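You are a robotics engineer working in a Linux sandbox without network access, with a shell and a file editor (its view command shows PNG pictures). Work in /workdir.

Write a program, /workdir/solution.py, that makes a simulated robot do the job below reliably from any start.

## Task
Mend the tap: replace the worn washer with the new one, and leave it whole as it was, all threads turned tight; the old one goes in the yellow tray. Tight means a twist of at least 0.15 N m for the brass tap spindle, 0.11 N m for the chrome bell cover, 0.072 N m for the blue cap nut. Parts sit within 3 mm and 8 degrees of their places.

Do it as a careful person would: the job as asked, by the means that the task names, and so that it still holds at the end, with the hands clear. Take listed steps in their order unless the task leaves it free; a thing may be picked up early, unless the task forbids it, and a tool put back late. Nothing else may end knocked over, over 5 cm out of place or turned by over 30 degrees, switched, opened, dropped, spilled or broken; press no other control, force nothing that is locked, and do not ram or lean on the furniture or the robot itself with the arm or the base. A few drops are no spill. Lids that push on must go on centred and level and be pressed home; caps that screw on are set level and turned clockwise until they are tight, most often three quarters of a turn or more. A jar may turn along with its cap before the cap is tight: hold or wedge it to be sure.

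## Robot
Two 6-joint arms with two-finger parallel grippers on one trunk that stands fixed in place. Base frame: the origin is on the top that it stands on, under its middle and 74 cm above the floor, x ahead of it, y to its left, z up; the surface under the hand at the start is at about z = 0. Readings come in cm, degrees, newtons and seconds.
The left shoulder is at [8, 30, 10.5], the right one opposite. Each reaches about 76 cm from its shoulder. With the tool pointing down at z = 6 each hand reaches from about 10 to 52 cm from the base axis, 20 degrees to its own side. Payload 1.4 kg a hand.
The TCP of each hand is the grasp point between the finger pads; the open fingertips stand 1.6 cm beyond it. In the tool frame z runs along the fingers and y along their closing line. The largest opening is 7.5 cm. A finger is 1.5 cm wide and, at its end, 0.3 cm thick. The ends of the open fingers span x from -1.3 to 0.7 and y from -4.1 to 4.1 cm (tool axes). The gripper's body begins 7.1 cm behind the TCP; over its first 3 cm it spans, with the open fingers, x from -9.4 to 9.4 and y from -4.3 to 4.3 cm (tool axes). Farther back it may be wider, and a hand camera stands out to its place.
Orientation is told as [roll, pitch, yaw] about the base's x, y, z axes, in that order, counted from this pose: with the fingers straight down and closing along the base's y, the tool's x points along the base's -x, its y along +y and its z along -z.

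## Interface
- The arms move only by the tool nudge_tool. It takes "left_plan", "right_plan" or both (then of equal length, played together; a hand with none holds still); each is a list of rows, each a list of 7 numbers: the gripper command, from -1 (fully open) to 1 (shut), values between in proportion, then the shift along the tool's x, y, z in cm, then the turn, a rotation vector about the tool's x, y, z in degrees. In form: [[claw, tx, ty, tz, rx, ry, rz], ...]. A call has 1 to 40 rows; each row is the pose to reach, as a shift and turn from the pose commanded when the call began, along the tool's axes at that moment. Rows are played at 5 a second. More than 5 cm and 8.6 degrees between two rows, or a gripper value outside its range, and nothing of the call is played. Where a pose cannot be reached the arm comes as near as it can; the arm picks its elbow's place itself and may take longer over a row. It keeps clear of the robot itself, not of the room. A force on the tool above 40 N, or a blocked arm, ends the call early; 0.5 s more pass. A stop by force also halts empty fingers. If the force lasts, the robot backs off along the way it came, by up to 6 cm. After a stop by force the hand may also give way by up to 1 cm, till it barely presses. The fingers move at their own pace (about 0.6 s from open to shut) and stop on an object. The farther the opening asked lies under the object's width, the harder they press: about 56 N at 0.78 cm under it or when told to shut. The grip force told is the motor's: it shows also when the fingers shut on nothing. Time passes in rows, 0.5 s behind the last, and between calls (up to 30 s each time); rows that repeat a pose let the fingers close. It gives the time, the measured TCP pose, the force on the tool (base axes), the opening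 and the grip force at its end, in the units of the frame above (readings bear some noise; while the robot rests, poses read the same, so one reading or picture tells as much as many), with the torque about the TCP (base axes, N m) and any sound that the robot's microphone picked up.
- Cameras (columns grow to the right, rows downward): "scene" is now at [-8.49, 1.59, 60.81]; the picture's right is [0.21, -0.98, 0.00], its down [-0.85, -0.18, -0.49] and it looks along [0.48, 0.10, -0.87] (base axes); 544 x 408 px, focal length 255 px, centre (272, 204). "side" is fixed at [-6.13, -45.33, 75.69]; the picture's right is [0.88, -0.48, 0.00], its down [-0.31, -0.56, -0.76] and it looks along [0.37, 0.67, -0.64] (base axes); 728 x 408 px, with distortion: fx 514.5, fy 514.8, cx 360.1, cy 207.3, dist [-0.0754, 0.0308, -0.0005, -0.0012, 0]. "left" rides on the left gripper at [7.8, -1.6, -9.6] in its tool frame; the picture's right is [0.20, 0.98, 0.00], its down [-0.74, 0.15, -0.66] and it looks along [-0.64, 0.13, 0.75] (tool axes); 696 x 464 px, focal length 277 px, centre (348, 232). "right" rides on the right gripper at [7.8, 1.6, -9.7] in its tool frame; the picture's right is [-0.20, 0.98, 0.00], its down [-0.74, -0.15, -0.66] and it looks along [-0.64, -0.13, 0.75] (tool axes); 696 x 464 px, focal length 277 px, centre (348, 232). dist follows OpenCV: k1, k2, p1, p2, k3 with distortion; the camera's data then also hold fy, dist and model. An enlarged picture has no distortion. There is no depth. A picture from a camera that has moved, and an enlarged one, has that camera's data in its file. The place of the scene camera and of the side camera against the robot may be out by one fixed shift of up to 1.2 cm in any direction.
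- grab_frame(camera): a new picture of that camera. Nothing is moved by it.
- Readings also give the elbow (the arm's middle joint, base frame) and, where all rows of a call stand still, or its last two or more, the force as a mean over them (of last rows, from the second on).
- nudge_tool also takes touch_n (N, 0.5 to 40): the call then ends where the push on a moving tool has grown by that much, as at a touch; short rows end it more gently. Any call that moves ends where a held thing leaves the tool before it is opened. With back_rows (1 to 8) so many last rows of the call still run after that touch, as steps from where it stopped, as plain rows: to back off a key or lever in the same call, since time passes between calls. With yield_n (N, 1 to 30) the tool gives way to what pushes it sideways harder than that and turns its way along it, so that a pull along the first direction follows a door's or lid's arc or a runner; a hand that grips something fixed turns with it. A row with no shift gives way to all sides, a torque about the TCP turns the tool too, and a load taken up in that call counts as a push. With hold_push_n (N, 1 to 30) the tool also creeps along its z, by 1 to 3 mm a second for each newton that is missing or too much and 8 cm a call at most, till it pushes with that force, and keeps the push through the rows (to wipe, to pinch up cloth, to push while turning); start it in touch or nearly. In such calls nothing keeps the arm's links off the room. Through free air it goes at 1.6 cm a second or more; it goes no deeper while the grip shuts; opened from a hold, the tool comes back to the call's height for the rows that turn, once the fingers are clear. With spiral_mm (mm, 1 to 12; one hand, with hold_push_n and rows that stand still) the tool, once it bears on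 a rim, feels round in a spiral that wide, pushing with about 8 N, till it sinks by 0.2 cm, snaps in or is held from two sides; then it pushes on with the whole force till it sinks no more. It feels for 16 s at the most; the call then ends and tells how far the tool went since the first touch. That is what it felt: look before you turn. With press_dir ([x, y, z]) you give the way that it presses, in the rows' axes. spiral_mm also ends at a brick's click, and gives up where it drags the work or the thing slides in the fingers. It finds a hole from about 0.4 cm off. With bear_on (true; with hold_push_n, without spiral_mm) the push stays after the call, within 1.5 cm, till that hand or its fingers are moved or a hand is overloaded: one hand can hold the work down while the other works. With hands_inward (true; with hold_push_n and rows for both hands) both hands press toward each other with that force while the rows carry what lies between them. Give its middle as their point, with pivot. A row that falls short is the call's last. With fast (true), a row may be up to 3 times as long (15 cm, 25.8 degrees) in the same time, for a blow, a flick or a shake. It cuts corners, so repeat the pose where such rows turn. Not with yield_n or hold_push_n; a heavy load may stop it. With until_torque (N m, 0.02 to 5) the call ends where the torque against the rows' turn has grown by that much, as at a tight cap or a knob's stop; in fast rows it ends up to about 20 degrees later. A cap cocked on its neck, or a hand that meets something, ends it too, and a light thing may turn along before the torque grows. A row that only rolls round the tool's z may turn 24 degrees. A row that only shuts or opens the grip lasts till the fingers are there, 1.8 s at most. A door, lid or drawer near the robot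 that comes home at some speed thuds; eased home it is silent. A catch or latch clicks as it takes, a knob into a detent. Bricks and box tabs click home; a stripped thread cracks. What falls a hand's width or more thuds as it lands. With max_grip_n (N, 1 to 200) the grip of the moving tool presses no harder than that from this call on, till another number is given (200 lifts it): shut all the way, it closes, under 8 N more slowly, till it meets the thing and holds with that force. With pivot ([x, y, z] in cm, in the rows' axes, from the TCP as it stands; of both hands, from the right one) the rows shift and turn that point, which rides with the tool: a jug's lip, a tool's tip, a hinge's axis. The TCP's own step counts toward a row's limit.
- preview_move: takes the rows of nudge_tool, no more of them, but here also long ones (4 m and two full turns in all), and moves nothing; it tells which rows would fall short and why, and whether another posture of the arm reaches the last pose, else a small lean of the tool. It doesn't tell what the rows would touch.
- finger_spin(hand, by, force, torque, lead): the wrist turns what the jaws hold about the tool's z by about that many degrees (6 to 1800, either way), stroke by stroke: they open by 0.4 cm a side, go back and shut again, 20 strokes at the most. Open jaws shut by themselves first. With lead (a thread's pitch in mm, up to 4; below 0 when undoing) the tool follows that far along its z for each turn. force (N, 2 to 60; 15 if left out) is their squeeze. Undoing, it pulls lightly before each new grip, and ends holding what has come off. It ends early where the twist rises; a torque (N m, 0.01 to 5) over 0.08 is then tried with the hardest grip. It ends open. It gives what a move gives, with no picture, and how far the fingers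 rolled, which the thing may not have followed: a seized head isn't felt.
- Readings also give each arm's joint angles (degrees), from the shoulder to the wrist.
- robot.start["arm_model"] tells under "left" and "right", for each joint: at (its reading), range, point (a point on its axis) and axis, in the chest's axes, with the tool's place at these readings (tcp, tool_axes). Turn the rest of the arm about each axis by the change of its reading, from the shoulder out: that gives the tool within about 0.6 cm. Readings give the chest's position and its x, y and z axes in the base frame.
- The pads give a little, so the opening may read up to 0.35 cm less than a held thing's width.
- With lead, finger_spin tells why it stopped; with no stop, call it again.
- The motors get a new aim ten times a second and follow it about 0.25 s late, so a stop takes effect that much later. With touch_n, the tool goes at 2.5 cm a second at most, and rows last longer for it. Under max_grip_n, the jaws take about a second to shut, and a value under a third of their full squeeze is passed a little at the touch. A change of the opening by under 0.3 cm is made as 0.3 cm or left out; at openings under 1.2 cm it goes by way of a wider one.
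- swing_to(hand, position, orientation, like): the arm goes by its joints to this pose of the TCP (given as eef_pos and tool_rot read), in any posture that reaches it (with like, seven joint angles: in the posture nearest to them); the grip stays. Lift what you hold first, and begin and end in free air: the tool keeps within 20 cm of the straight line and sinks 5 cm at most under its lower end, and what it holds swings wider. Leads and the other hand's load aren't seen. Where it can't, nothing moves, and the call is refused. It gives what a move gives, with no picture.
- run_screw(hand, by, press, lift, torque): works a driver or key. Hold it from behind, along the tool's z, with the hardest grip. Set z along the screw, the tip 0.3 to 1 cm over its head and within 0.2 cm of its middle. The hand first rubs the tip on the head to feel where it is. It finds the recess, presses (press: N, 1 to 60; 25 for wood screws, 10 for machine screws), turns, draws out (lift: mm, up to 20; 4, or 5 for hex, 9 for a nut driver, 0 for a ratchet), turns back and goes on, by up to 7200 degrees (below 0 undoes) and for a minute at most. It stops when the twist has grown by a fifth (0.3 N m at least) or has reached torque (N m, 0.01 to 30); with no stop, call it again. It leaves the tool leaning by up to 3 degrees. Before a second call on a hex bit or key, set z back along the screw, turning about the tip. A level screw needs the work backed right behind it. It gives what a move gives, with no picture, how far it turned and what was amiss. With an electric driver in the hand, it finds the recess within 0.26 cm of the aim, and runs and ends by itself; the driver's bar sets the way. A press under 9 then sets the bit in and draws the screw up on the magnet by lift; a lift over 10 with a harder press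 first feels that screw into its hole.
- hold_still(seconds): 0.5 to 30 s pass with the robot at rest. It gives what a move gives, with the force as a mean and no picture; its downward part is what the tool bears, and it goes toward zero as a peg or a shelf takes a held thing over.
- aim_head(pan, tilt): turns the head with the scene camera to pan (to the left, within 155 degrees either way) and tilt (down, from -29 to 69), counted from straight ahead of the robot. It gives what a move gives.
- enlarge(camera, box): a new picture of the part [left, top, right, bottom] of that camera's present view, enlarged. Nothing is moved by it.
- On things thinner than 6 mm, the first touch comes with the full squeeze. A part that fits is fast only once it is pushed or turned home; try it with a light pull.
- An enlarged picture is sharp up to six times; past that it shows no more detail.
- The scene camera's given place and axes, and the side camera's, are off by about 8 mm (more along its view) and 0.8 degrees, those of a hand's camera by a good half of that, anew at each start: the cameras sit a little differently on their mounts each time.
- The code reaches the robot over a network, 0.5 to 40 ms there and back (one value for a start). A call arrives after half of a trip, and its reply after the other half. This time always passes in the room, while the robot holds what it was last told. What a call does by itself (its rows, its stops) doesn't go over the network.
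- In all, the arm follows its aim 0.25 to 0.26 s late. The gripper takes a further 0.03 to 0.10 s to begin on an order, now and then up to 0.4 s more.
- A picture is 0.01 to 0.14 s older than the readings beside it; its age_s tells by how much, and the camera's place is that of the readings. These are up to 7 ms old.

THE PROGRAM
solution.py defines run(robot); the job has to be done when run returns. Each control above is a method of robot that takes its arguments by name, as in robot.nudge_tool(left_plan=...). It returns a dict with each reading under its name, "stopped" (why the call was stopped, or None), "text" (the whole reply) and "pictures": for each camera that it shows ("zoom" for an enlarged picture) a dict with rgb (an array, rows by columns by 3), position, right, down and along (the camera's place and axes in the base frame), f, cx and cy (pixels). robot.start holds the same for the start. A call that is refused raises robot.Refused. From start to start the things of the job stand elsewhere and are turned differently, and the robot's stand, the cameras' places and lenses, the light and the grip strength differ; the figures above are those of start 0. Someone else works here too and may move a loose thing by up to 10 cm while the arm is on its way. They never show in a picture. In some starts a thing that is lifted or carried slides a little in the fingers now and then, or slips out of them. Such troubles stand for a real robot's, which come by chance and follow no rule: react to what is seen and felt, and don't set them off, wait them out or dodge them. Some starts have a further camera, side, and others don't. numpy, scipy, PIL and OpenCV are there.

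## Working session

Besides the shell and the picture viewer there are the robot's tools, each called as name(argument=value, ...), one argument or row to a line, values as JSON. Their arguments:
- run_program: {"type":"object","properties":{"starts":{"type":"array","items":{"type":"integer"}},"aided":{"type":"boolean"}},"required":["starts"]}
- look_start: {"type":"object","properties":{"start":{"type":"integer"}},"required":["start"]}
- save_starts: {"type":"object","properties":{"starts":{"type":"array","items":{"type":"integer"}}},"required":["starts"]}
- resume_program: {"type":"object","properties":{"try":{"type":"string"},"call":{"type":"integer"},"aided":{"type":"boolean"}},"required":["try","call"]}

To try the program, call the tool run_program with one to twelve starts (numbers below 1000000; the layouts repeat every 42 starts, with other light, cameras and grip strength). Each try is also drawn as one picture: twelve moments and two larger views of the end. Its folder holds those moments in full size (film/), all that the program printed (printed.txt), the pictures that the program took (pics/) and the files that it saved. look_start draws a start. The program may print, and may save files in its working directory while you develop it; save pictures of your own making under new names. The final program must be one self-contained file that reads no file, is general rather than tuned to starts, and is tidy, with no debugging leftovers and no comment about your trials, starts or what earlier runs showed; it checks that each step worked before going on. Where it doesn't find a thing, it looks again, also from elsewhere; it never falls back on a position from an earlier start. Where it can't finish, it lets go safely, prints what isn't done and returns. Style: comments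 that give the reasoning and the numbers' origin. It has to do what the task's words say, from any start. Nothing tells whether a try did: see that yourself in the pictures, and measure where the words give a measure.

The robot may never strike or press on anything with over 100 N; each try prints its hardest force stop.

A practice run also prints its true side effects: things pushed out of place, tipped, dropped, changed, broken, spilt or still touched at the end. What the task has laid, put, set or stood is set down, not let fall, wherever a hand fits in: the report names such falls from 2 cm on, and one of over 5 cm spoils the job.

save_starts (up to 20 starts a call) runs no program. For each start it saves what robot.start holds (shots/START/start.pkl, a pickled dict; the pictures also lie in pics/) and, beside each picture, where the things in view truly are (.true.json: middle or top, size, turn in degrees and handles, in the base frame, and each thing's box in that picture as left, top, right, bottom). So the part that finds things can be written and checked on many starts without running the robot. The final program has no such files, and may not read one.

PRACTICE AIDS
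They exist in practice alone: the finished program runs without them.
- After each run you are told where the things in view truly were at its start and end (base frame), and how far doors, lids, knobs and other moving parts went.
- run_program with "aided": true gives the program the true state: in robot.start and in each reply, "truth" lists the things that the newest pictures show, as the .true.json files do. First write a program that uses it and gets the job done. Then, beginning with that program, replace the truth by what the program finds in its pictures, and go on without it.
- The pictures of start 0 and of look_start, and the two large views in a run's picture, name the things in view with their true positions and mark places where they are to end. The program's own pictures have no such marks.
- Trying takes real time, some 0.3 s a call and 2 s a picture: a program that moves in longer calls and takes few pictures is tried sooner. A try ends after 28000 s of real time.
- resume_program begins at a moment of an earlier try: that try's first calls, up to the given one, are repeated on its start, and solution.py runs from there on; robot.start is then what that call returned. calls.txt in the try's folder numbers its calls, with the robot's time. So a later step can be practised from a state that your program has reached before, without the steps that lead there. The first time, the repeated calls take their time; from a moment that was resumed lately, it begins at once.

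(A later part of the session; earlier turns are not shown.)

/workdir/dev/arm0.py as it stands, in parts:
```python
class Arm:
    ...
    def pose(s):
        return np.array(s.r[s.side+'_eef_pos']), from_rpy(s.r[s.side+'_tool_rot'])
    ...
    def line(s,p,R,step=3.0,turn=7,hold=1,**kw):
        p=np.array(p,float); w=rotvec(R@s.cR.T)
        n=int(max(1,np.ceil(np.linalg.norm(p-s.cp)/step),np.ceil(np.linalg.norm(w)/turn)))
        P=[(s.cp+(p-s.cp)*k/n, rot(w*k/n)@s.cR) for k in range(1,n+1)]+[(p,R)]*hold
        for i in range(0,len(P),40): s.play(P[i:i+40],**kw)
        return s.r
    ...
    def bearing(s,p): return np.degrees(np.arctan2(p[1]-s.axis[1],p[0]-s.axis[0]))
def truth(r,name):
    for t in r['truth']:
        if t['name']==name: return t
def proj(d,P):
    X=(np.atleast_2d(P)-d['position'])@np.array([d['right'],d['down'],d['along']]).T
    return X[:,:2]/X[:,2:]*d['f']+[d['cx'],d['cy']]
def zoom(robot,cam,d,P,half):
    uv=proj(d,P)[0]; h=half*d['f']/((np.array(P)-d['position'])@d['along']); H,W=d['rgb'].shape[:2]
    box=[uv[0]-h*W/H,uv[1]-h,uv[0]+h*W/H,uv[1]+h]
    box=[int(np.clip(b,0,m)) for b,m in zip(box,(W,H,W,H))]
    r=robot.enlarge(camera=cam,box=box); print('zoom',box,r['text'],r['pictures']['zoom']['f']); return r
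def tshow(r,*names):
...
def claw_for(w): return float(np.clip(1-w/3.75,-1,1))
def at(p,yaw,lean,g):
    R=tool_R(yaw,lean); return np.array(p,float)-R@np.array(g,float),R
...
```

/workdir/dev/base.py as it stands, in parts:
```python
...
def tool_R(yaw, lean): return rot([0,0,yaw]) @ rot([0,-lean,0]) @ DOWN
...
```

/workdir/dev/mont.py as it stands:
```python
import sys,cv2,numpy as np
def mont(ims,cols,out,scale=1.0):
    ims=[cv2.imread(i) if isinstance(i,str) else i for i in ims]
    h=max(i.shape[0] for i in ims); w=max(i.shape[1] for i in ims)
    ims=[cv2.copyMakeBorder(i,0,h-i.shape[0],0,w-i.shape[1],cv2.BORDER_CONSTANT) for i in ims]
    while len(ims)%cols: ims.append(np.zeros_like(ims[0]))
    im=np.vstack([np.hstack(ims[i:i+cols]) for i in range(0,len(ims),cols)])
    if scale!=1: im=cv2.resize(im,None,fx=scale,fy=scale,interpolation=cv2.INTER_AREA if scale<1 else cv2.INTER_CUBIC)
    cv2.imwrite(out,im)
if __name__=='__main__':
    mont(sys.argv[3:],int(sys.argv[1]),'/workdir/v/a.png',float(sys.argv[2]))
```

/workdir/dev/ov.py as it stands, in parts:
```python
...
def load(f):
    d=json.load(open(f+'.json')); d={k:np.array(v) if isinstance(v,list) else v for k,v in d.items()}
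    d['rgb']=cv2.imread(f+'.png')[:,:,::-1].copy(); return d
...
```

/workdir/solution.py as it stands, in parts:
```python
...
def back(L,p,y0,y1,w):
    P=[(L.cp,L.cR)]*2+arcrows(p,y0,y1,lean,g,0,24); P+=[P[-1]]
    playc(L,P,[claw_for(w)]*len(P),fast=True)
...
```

View /workdir/v/a.png

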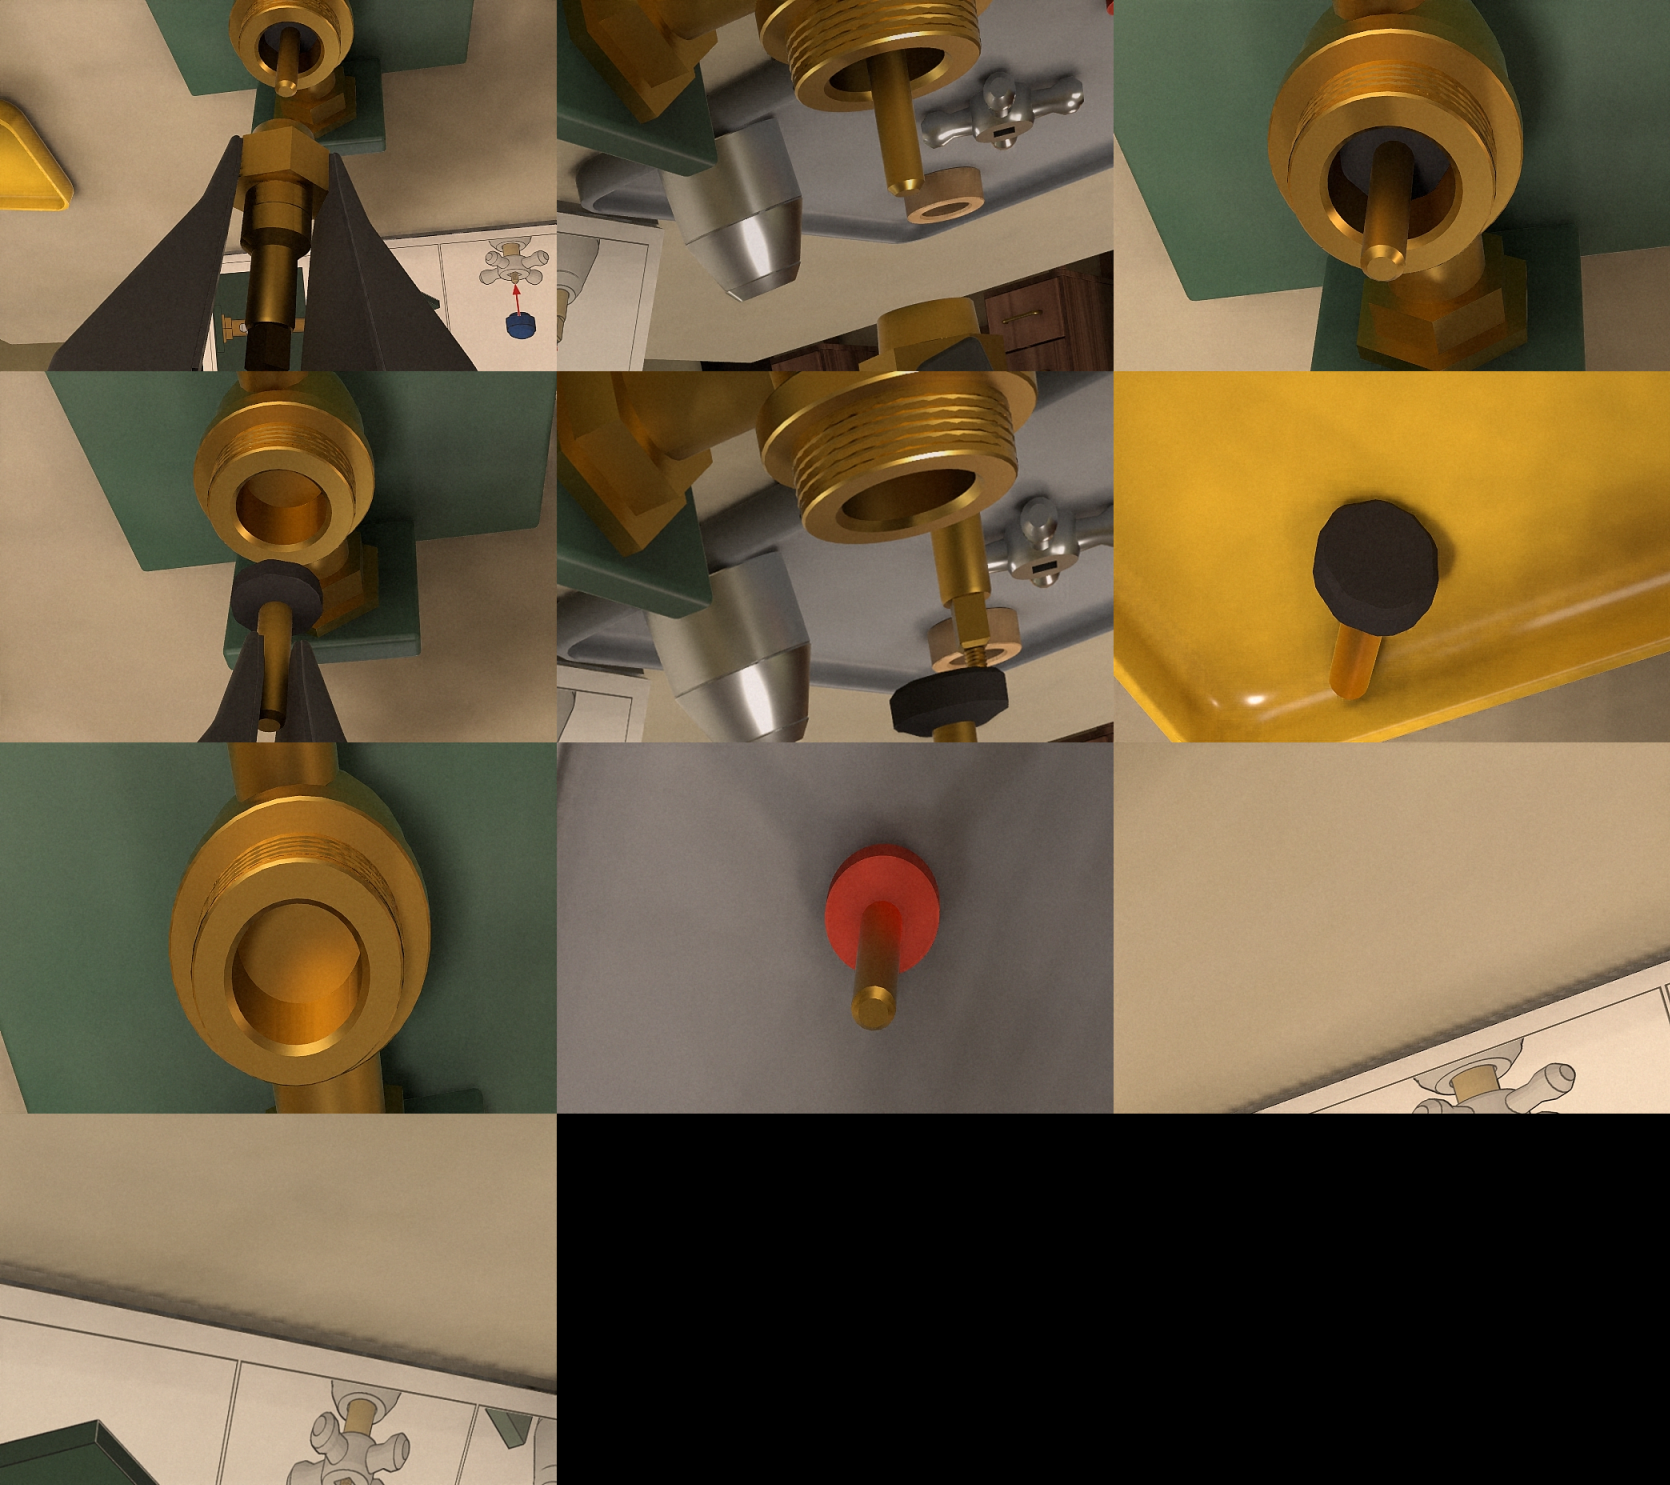

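```bash
cd /workdir
cat > dev/vis.py <<'E'
# ---------------------------------------------------------------- geometry
Z = np.array([0.0, 0.0, 1.0])
def frame(p=(0, 0, 0), R=np.eye(3)):
    T = np.eye(4); T[:3, :3] = R; T[:3, 3] = p
    return T
def inverse(T): return frame(-T[:3, :3].T @ T[:3, 3], T[:3, :3].T)
def apply(T, P): return np.asarray(P, float) @ T[:3, :3].T + T[:3, 3]
def unit(v): return v / np.maximum(np.linalg.norm(v, axis=-1, keepdims=True), 1e-12)

def lathe(profile, sides=40, turn=0.0):
    a = np.radians(turn + np.arange(sides) * 360.0 / sides)
    return np.array([np.c_[r * np.cos(a), r * np.sin(a), np.full(sides, z)] for r, z in profile])
def block(x0, x1, y0, y1, z0, z1):
    return np.array([[[x0, y0, z], [x1, y0, z], [x1, y1, z], [x0, y1, z]] for z in (z0, z1)], float)

class Shape:
    def __init__(self, pieces):
        rows, self.hulls = [], []
        for colour, V, *flags in pieces:
            nxt = np.roll(V, -1, axis=1)
            side = unit(np.cross(nxt[1:] - V[:-1], V[1:] - nxt[:-1]))
            caps = [unit(np.cross(V[k] - V[k].mean(0), nxt[k] - V[k].mean(0)).sum(0)) for k in (0, -1)]
            faces = np.concatenate([np.tile(-caps[0], (1, V.shape[1], 1)), side, np.tile(caps[1], (1, V.shape[1], 1))])
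            for a, b, n1, n2 in ((V, nxt, faces[:-1], faces[1:]), (V[:-1], V[1:], np.roll(side, 1, axis=1), side)):
                e = np.concatenate([a, b, n1, n2], axis=2).reshape(-1, 12)
                if 'hidden' not in flags:
                    rows.append(np.c_[e, np.full(len(e), COLOURS.index(colour)), np.full(len(e), 'mark' in flags)])
            if 'mark' in flags: continue
            for k in range(len(V) - 1):
                ends = [unit(np.cross(V[j] - V[j].mean(0), nxt[j] - V[j].mean(0)).sum(0)) for j in (k, k + 1)]
                n = np.vstack([side[k], -ends[0], ends[1]])
                pts = V[k:k + 2].reshape(-1, 3)
                mid = pts.mean(0)
                self.hulls.append((n, (pts @ n.T).max(0), mid, np.linalg.norm(pts - mid, axis=1).max()))
        e = np.vstack(rows)
        self.a, self.b, self.n1, self.n2 = e[:, 0:3], e[:, 3:6], e[:, 6:9], e[:, 9:12]
        self.colour, self.mark = e[:, 12].astype(int), e[:, 13] > 0
        self.sharp = (self.n1 * self.n2).sum(1) < np.cos(np.radians(32))

    def hides(self, eye, P, slack=0.04):
        ray = eye - P
        length = np.linalg.norm(ray, axis=1)
        ray = ray / length[:, None]
        hidden = np.zeros(len(P), bool)
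        for n, d, mid, radius in self.hulls:
            off = mid - P
            near = np.flatnonzero(~hidden & (np.linalg.norm(np.cross(off, ray), axis=1) < radius))
            if len(near) == 0: continue
            rate, room = ray[near] @ n.T, d - 0.004 - P[near] @ n.T
            t = room / np.where(np.abs(rate) < 1e-9, 1e-9, rate)
            enter = np.maximum(np.where(rate < 0, t, -np.inf).max(1), 0)
            leave = np.minimum(np.where(rate >= 0, t, np.inf).min(1), length[near])
            hidden[near] = (leave > enter) & (leave > slack)
        return hidden

    def edges(self, eye, spacing):
        """spacing: angle between samples seen from the eye"""
        view = eye - self.a
        f1, f2 = (self.n1 * view).sum(1) > 0, (self.n2 * view).sum(1) > 0
        pick = np.flatnonzero((f1 != f2) | (f1 & f2 & self.sharp))
        a, b = self.a[pick], self.b[pick]
        seen = np.linalg.norm(unit(a - eye) - unit(b - eye), axis=1) / spacing
        ends = np.cumsum(seen)
        marks = np.arange(0.5, ends[-1])
        k = np.searchsorted(ends, marks)
        t = 1 - (ends[k] - marks) / seen[k]
        i = pick[k]
        outline = (f1 != f2)[i] & ~self.mark[i]
        return a[k] + (b - a)[k] * t[:, None], unit(b - a)[k], (self.n1 + self.n2)[i], outline, self.colour[i], i, t

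COLOURS = ['green', 'brass', 'blue', 'red', 'yellow', 'dark', 'chrome', 'grey']

class View:
    def __init__(self, picture):
        self.rgb = np.asarray(picture['rgb'])
        self.f, self.centre = picture['f'], np.array([picture['cx'], picture['cy']]) - 0.5
        axes = np.array([picture[k] for k in ('right', 'down', 'along')], float).T
        u, _, vt = np.linalg.svd(axes)
        self.pose = frame(picture['position'], u @ vt)
        self.smooth = cv2.GaussianBlur(self.rgb.astype(np.float32), (0, 0), 0.7)
    def project(self, P):
        X = apply(inverse(self.pose), P)
        return X[..., :2] / np.maximum(X[..., 2:], 0.5) * self.f + self.centre
E
cat > dev/model0.py <<'E'
PAR=dict(px=7.0,py=6.5,pz=1.0,bx=3.0,by0=5.5,by1=6.5,bz=7.0)
E
cat > dev/rect.py <<'E'
from base import *
from ov import load
from mont import mont
exec(open('vis.py').read())
import sys
for f,out in ((f'../runs/004_start5/pics/006_zoom','a'),):
    pass
ims=[load('../runs/006_start7/pics/003_zoom')['rgb'][::-1,::-1,::-1], load('../runs/005_start7/pics/054_left')['rgb'][:232,174:522][::-1,::-1,::-1]]
ims[1]=cv2.resize(ims[1],None,fx=2,fy=2,interpolation=cv2.INTER_CUBIC)
mont([np.ascontiguousarray(i) for i in ims],2,'../v/a.png')
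E
cat > dev/e7.py <<'E'
def run(robot):
    t0=time.time(); print('start',t0)
    L=Arm(robot,'left'); Rr=Arm(robot,'right')
    c=np.array(truth(robot.start,'blue cap nut')['centre']); c[2]=0
    y=L.bearing(c); g=[0.1,0,1.1]; log=[]
    def look(tag,*zs):
        r=robot.grab_frame(camera='left'); d=r['pictures']['left']
        out=[d]+[zoom(robot,'left',d,P,h)['pictures']['zoom'] for P,h in zs]
        log.append(dict(tag=tag,pics=out,read={k:v for k,v in L.r.items() if k!='pictures'},cmd=(L.cp,L.cR)))
    d=robot.start['pictures']['scene']
    log.append(dict(tag='scene',pics=[zoom(robot,'scene',d,c+7*Z,11)['pictures']['zoom']]))
    p=L.cp.copy(); p[2]=21; p[0]-=8
    L.line(p,tool_R(0,24))
    tip=lambda: (L.cp+L.cR@[0,0,0.5],3.3)
    look('fingers',tip())
    L.line(L.cp,L.cR,claw=claw_for(2),hold=3); look('fingers2',tip())
    L.line(*at(c+19*Z,y,24,g),claw=-1); look('a',(c+12*Z,4))
    L.line(*at(c+17*Z,y-55,24,g)); look('b',(c+12*Z,4))
    L.line(*at(c+17*Z,y,24,g)); look('c')
    L.line(*at(c+17*Z,y+55,24,g)); look('d',(c+12*Z,4))
    L.line(*at(c+17*Z,y,24,g)); look('e')
    L.line(*at(c+17*Z-6*unit(y),y,24,g)); look('f')
    L.line(*at(c+14*Z-8*unit(y),y,24,g)); look('g',(c+12*Z,4))
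    pickle.dump((log,robot.start['truth'],robot.start['arm_model']),open('log.pkl','wb'))
    print('end',time.time(),time.time()-t0)
E
cat dev/base.py dev/arm0.py dev/e7.py | sed "s/print('zoom',box,r\['text'\],r\['pictures'\]\['zoom'\]\['f'\]); //" > solution.py
```

```text
(no output)
```

run_program(
  starts=[1,4,9,11,13,16,26,34],
  aided=true,
)

```text
start 1: the program ran to its end; ended at 18 s after 25 calls; force stops 0; side effects: none; picture: runs/012_start1/film.png
truly, at the start (base frame, cm): tap in its holder middle [29.8, 9.6, 3.6], turned -108.0 degrees; new washer middle [25.3, 42.7, 2.2], turned -73.0 degrees; chrome cross handle middle [29.9, 9.6, 12.7], turned -108.0 degrees; chrome bell cover middle [29.9, 9.6, 8.6], turned -108.0 degrees; blue cap nut middle [29.9, 9.6, 14.2], turned -108.0 degrees; canilla scrap top [36.8, -9.7, 0.4], turned -88.0 degrees; yellow tray middle [36.8, -9.7, 0.9], turned -88.0 degrees; grey parts tray middle [30.6, 49.5, 0.9], turned -73.0 degrees; tap leaflet middle [57.7, 11.8, 13.3], turned -89.0 degrees
truly, at the end (base frame, cm): tap in its holder middle [29.8, 9.6, 3.6], turned -108.0 degrees; new washer middle [25.3, 42.7, 2.2], turned -73.0 degrees; chrome cross handle middle [29.9, 9.6, 12.7], turned -108.0 degrees; brass tap spindle middle [29.9, 9.6, 10.2], turned -108.0 degrees; chrome bell cover middle [29.9, 9.6, 8.6], turned -108.0 degrees; blue cap nut middle [29.9, 9.6, 14.2], turned -108.0 degrees; canilla scrap top [36.8, -9.7, 0.4], turned -88.0 degrees; yellow tray middle [36.8, -9.7, 0.9], turned -88.0 degrees; tap leaflet middle [57.7, 11.8, 13.3], turned -89.0 degrees; grey parts tray middle [30.6, 49.5, 0.9], turned -73.0 degrees
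start 1798745373.5184798
end 1798745409.7732 36.25472116470337

start 4: the program ran to its end; ended at 18 s after 25 calls; force stops 0; side effects: none; picture: runs/012_start4/film.png
truly, at the start (base frame, cm): tap in its holder middle [36.2, 3.8, 3.6], turned -130.0 degrees; new washer middle [26.4, 30.1, 2.2], turned -78.0 degrees; chrome cross handle middle [36.3, 3.7, 12.7], turned -130.0 degrees; chrome bell cover middle [36.3, 3.7, 8.6], turned -130.0 degrees; blue cap nut middle [36.3, 3.7, 14.2], turned -130.0 degrees; canilla scrap top [30.8, -16.0, 0.4], turned -54.0 degrees; grey parts tray middle [32.2, 36.5, 0.9], turned -78.0 degrees; yellow tray middle [30.8, -16.0, 0.9], turned -54.0 degrees; tap leaflet middle [58.5, 9.5, 13.3], turned -90.0 degrees
truly, at the end (base frame, cm): tap in its holder middle [36.2, 3.8, 3.6], turned -130.0 degrees; new washer middle [26.4, 30.1, 2.2], turned -78.0 degrees; chrome cross handle middle [36.3, 3.7, 12.7], turned -130.0 degrees; brass tap spindle middle [36.3, 3.7, 10.2], turned -130.0 degrees; chrome bell cover middle [36.3, 3.7, 8.6], turned -130.0 degrees; blue cap nut middle [36.3, 3.7, 14.2], turned -130.0 degrees; canilla scrap top [30.8, -16.0, 0.4], turned -54.0 degrees; yellow tray middle [30.8, -16.0, 0.9], turned -54.0 degrees; tap leaflet middle [58.5, 9.5, 13.3], turned -90.0 degrees; grey parts tray middle [32.2, 36.5, 0.9], turned -78.0 degrees
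start 1798745410.204341
end 1798745439.800814 29.596473693847656

start 9: the program ran to its end; ended at 18 s after 25 calls; force stops 0; side effects: none; picture: runs/012_start9/film.png
truly, at the start (base frame, cm): tap in its holder middle [18.6, 5.2, 3.6], turned -77.0 degrees; new washer middle [26.8, 31.7, 2.2], turned -86.0 degrees; chrome cross handle middle [18.8, 5.2, 12.7], turned -77.0 degrees; brass tap spindle middle [18.8, 5.2, 10.2], turned -77.0 degrees; chrome bell cover middle [18.8, 5.2, 8.6], turned -77.0 degrees; blue cap nut middle [18.8, 5.2, 14.2], turned -77.0 degrees; canilla scrap top [33.1, -15.8, 0.4], turned -66.0 degrees; grey parts tray middle [33.5, 37.2, 0.9], turned -86.0 degrees; yellow tray middle [33.1, -15.8, 0.9], turned -66.0 degrees; tap leaflet middle [58.5, 9.5, 13.3], turned -90.0 degrees
truly, at the end (base frame, cm): tap in its holder middle [18.6, 5.2, 3.6], turned -77.0 degrees; new washer middle [26.8, 31.7, 2.2], turned -86.0 degrees; chrome cross handle middle [18.8, 5.2, 12.7], turned -77.0 degrees; brass tap spindle middle [18.8, 5.2, 10.2], turned -77.0 degrees; chrome bell cover middle [18.8, 5.2, 8.6], turned -77.0 degrees; blue cap nut middle [18.8, 5.2, 14.2], turned -77.0 degrees; canilla scrap top [33.1, -15.8, 0.4], turned -66.0 degrees; yellow tray middle [33.1, -15.8, 0.9], turned -66.0 degrees; grey parts tray middle [33.5, 37.2, 0.9], turned -86.0 degrees; tap leaflet middle [58.5, 9.5, 13.3], turned -90.0 degrees
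start 1798745373.516053
end 1798745409.9999573 36.48390483856201

start 11: the program ran to its end; ended at 18 s after 25 calls; force stops 0; side effects: none; picture: runs/012_start11/film.png
truly, at the start (base frame, cm): tap in its holder middle [40.9, 16.9, 3.6], turned -47.0 degrees; new washer middle [31.2, 44.6, 2.2], turned -83.0 degrees; chrome cross handle middle [41.0, 17.0, 12.7], turned -47.0 degrees; brass tap spindle middle [41.0, 17.0, 10.2], turned -47.0 degrees; chrome bell cover middle [41.0, 17.0, 8.6], turned -47.0 degrees; blue cap nut middle [41.0, 17.0, 14.2], turned -47.0 degrees; canilla scrap top [42.8, -3.8, 0.4], turned -110.0 degrees; tap leaflet middle [63.5, 24.5, 13.3], turned -90.0 degrees; grey parts tray middle [37.5, 50.4, 0.9], turned -83.0 degrees; yellow tray middle [42.8, -3.8, 0.9], turned -110.0 degrees
truly, at the end (base frame, cm): tap in its holder middle [40.9, 16.9, 3.6], turned -47.0 degrees; new washer middle [31.2, 44.6, 2.2], turned -83.0 degrees; chrome cross handle middle [41.0, 17.0, 12.7], turned -47.0 degrees; brass tap spindle middle [41.0, 17.0, 10.2], turned -47.0 degrees; chrome bell cover middle [41.0, 17.0, 8.6], turned -47.0 degrees; blue cap nut middle [41.0, 17.0, 14.2], turned -47.0 degrees; canilla scrap top [42.8, -3.8, 0.4], turned -110.0 degrees; yellow tray middle [42.8, -3.8, 0.9], turned -110.0 degrees; tap leaflet middle [63.5, 24.5, 13.3], turned -90.0 degrees; grey parts tray middle [37.5, 50.4, 0.9], turned -83.0 degrees
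start 1798745411.7807195
end 1798745440.7028027 28.922083854675293

start 13: the program ran to its end; ended at 18 s after 25 calls; force stops 0; side effects: none; picture: runs/012_start13/film.png
truly, at the start (base frame, cm): tap in its holder middle [38.8, 8.1, 3.6], turned -155.0 degrees; new washer middle [44.3, 30.1, 2.2], turned -133.0 degrees; chrome cross handle middle [38.9, 7.9, 12.7], turned -155.0 degrees; chrome bell cover middle [38.9, 7.9, 8.6], turned -155.0 degrees; blue cap nut middle [38.9, 7.9, 14.2], turned -155.0 degrees; canilla scrap top [23.8, -8.8, 0.4], turned -141.0 degrees; grey parts tray middle [52.9, 29.0, 0.9], turned -133.0 degrees; tap leaflet middle [54.4, -6.4, 13.3], turned -133.0 degrees; yellow tray middle [23.8, -8.8, 0.9], turned -141.0 degrees
truly, at the end (base frame, cm): tap in its holder middle [38.8, 8.1, 3.6], turned -155.0 degrees; new washer middle [44.3, 30.1, 2.2], turned -133.0 degrees; chrome cross handle middle [38.9, 7.9, 12.7], turned -155.0 degrees; brass tap spindle middle [38.9, 7.9, 10.2], turned -155.0 degrees; chrome bell cover middle [38.9, 7.9, 8.6], turned -155.0 degrees; blue cap nut middle [38.9, 7.9, 14.2], turned -155.0 degrees; canilla scrap top [23.8, -8.8, 0.4], turned -141.0 degrees; yellow tray middle [23.8, -8.8, 0.9], turned -141.0 degrees; tap leaflet middle [54.4, -6.4, 13.3], turned -133.0 degrees; grey parts tray middle [52.9, 29.0, 0.9], turned -133.0 degrees
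start 1798745375.1198883
end 1798745410.8428688 35.722980976104736

start 16: the program ran to its end; ended at 18 s after 25 calls; force stops 0; side effects: none; picture: runs/012_start16/film.png
truly, at the start (base frame, cm): tap in its holder middle [38.8, 10.4, 3.6], turned -49.0 degrees; new washer middle [30.1, 29.2, 2.2], turned -94.0 degrees; chrome cross handle middle [38.9, 10.5, 12.7], turned -49.0 degrees; chrome bell cover middle [38.9, 10.5, 8.6], turned -49.0 degrees; blue cap nut middle [38.9, 10.5, 14.2], turned -49.0 degrees; canilla scrap top [35.3, -7.0, 0.4], turned -91.0 degrees; grey parts tray middle [37.5, 33.7, 0.9], turned -94.0 degrees; yellow tray middle [35.3, -7.0, 0.9], turned -91.0 degrees; tap leaflet middle [63.5, 9.5, 13.3], turned -90.0 degrees
truly, at the end (base frame, cm): tap in its holder middle [38.8, 10.4, 3.6], turned -49.0 degrees; new washer middle [30.1, 29.2, 2.2], turned -94.0 degrees; chrome cross handle middle [38.9, 10.5, 12.7], turned -49.0 degrees; brass tap spindle middle [38.9, 10.5, 10.2], turned -49.0 degrees; chrome bell cover middle [38.9, 10.5, 8.6], turned -49.0 degrees; blue cap nut middle [38.9, 10.5, 14.2], turned -49.0 degrees; canilla scrap top [35.3, -7.0, 0.4], turned -91.0 degrees; grey parts tray middle [37.5, 33.7, 0.9], turned -94.0 degrees; yellow tray middle [35.3, -7.0, 0.9], turned -91.0 degrees; tap leaflet middle [63.5, 9.5, 13.3], turned -90.0 degrees
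start 1798745373.4921677
end 1798745410.6926637 37.200496673583984

start 26: the program ran to its end; ended at 18 s after 25 calls; force stops 0; side effects: none; picture: runs/012_start26/film.png
truly, at the start (base frame, cm): tap in its holder middle [35.9, 3.2, 3.6], turned -145.0 degrees; new washer middle [30.7, 28.4, 2.2], turned -85.0 degrees; chrome cross handle middle [36.0, 3.1, 12.7], turned -145.0 degrees; chrome bell cover middle [36.0, 3.1, 8.6], turned -145.0 degrees; blue cap nut middle [36.0, 3.1, 14.2], turned -145.0 degrees; canilla scrap top [36.3, -21.4, 0.4], turned -107.0 degrees; grey parts tray middle [37.3, 33.9, 0.9], turned -85.0 degrees; yellow tray middle [36.3, -21.4, 0.9], turned -107.0 degrees; tap leaflet middle [63.5, 9.5, 13.3], turned -90.0 degrees
truly, at the end (base frame, cm): tap in its holder middle [35.9, 3.2, 3.6], turned -145.0 degrees; new washer middle [30.7, 28.4, 2.2], turned -85.0 degrees; chrome cross handle middle [36.0, 3.1, 12.7], turned -145.0 degrees; brass tap spindle middle [36.0, 3.1, 10.2], turned -145.0 degrees; chrome bell cover middle [36.0, 3.1, 8.6], turned -145.0 degrees; blue cap nut middle [36.0, 3.1, 14.2], turned -145.0 degrees; canilla scrap top [36.3, -21.4, 0.4], turned -107.0 degrees; yellow tray middle [36.3, -21.4, 0.9], turned -107.0 degrees; grey parts tray middle [37.3, 33.9, 0.9], turned -85.0 degrees; tap leaflet middle [63.5, 9.5, 13.3], turned -90.0 degrees
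start 1798745410.8751376
end 1798745442.0457406 31.170603275299072

start 34: the program ran to its end; ended at 18 s after 25 calls; force stops 0; side effects: none; picture: runs/012_start34/film.png
truly, at the start (base frame, cm): tap in its holder middle [24.4, 7.1, 3.6], turned -17.0 degrees; new washer middle [21.7, 38.5, 2.2], turned -86.0 degrees; chrome cross handle middle [24.4, 7.2, 12.7], turned -17.0 degrees; chrome bell cover middle [24.4, 7.2, 8.6], turned -17.0 degrees; blue cap nut middle [24.4, 7.2, 14.2], turned -17.0 degrees; canilla scrap top [32.4, -15.6, 0.4], turned -87.0 degrees; yellow tray middle [32.4, -15.6, 0.9], turned -87.0 degrees; tap leaflet middle [53.6, 14.6, 13.3], turned -90.0 degrees; grey parts tray middle [28.3, 44.0, 0.9], turned -86.0 degrees
truly, at the end (base frame, cm): tap in its holder middle [24.4, 7.1, 3.6], turned -17.0 degrees; new washer middle [21.7, 38.5, 2.2], turned -86.0 degrees; chrome cross handle middle [24.4, 7.2, 12.7], turned -17.0 degrees; brass tap spindle middle [24.4, 7.2, 10.2], turned -17.0 degrees; chrome bell cover middle [24.4, 7.2, 8.6], turned -17.0 degrees; blue cap nut middle [24.4, 7.2, 14.2], turned -17.0 degrees; canilla scrap top [32.4, -15.6, 0.4], turned -87.0 degrees; yellow tray middle [32.4, -15.6, 0.9], turned -87.0 degrees; tap leaflet middle [53.6, 14.6, 13.3], turned -90.0 degrees; grey parts tray middle [28.3, 44.0, 0.9], turned -86.0 degrees
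start 1798745400.4152792
end 1798745433.6166618 33.201383113861084
```

```bash
cd /workdir; ls runs; ls runs/$(ls runs | tail -1)
```

```text
004_start5
005_start7
006_start7
007_start7
008_start7
009_start7
010_start7
011_start7
012_start1
012_start11
012_start13
012_start16
012_start26
012_start34
012_start4
012_start9
calls.txt
film
film.png
log.pkl
pics
printed.txt
solution.py
```

```bash
cd /workdir
cat > dev/wb.py <<'E'
from base import *
import glob
o=[]
for s in range(44):
    d=pickle.load(open(f'../shots/{s}/start.pkl','rb'))
    row=[]
    for cam in ('left','right','scene'):
        im=d['pictures'][cam]['rgb'].astype(np.float32)
        l=np.log(im+8); u=l[...,0]-l[...,1]; v=l[...,1]-l[...,2]
        m=(im[...,1]>90)&(im.max(2)<250)&(abs(u-0.08)<0.2)&(abs(v-0.27)<0.17)
        row+=[np.median(u[m]),np.median(v[m]),np.median(im[...,1][m]),d['pictures'][cam]['f']]
    o.append(row)
o=np.array(o); print(o.min(0)); print(np.median(o,0)); print(o.max(0))
E
cd dev; python3 wb.py; python3 - <<'E'
import pickle,numpy as np,cv2
from mont import mont
ims=[]
for s,i,j in ((1,1,1),(1,2,1),(4,3,1),(9,4,1),(13,9,1),(26,0,0)):
    log=pickle.load(open(f'../runs/012_start{s}/log.pkl','rb'))[0]
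    ims.append(log[i]['pics'][j]['rgb'][:,:,::-1].copy())
mont(ims,3,'../v/a.png',0.8)
E
```

```text
[  0.04   0.14 134.   276.8    0.02   0.14 127.   276.8    0.02   0.15 137.   203.7 ]
[  0.08   0.2  154.5  276.8    0.08   0.21 153.   276.8    0.09   0.2  171.   237.05]
[  0.15   0.25 195.   276.8    0.16   0.26 197.   276.8    0.14   0.25 199.   281.9 ]
```

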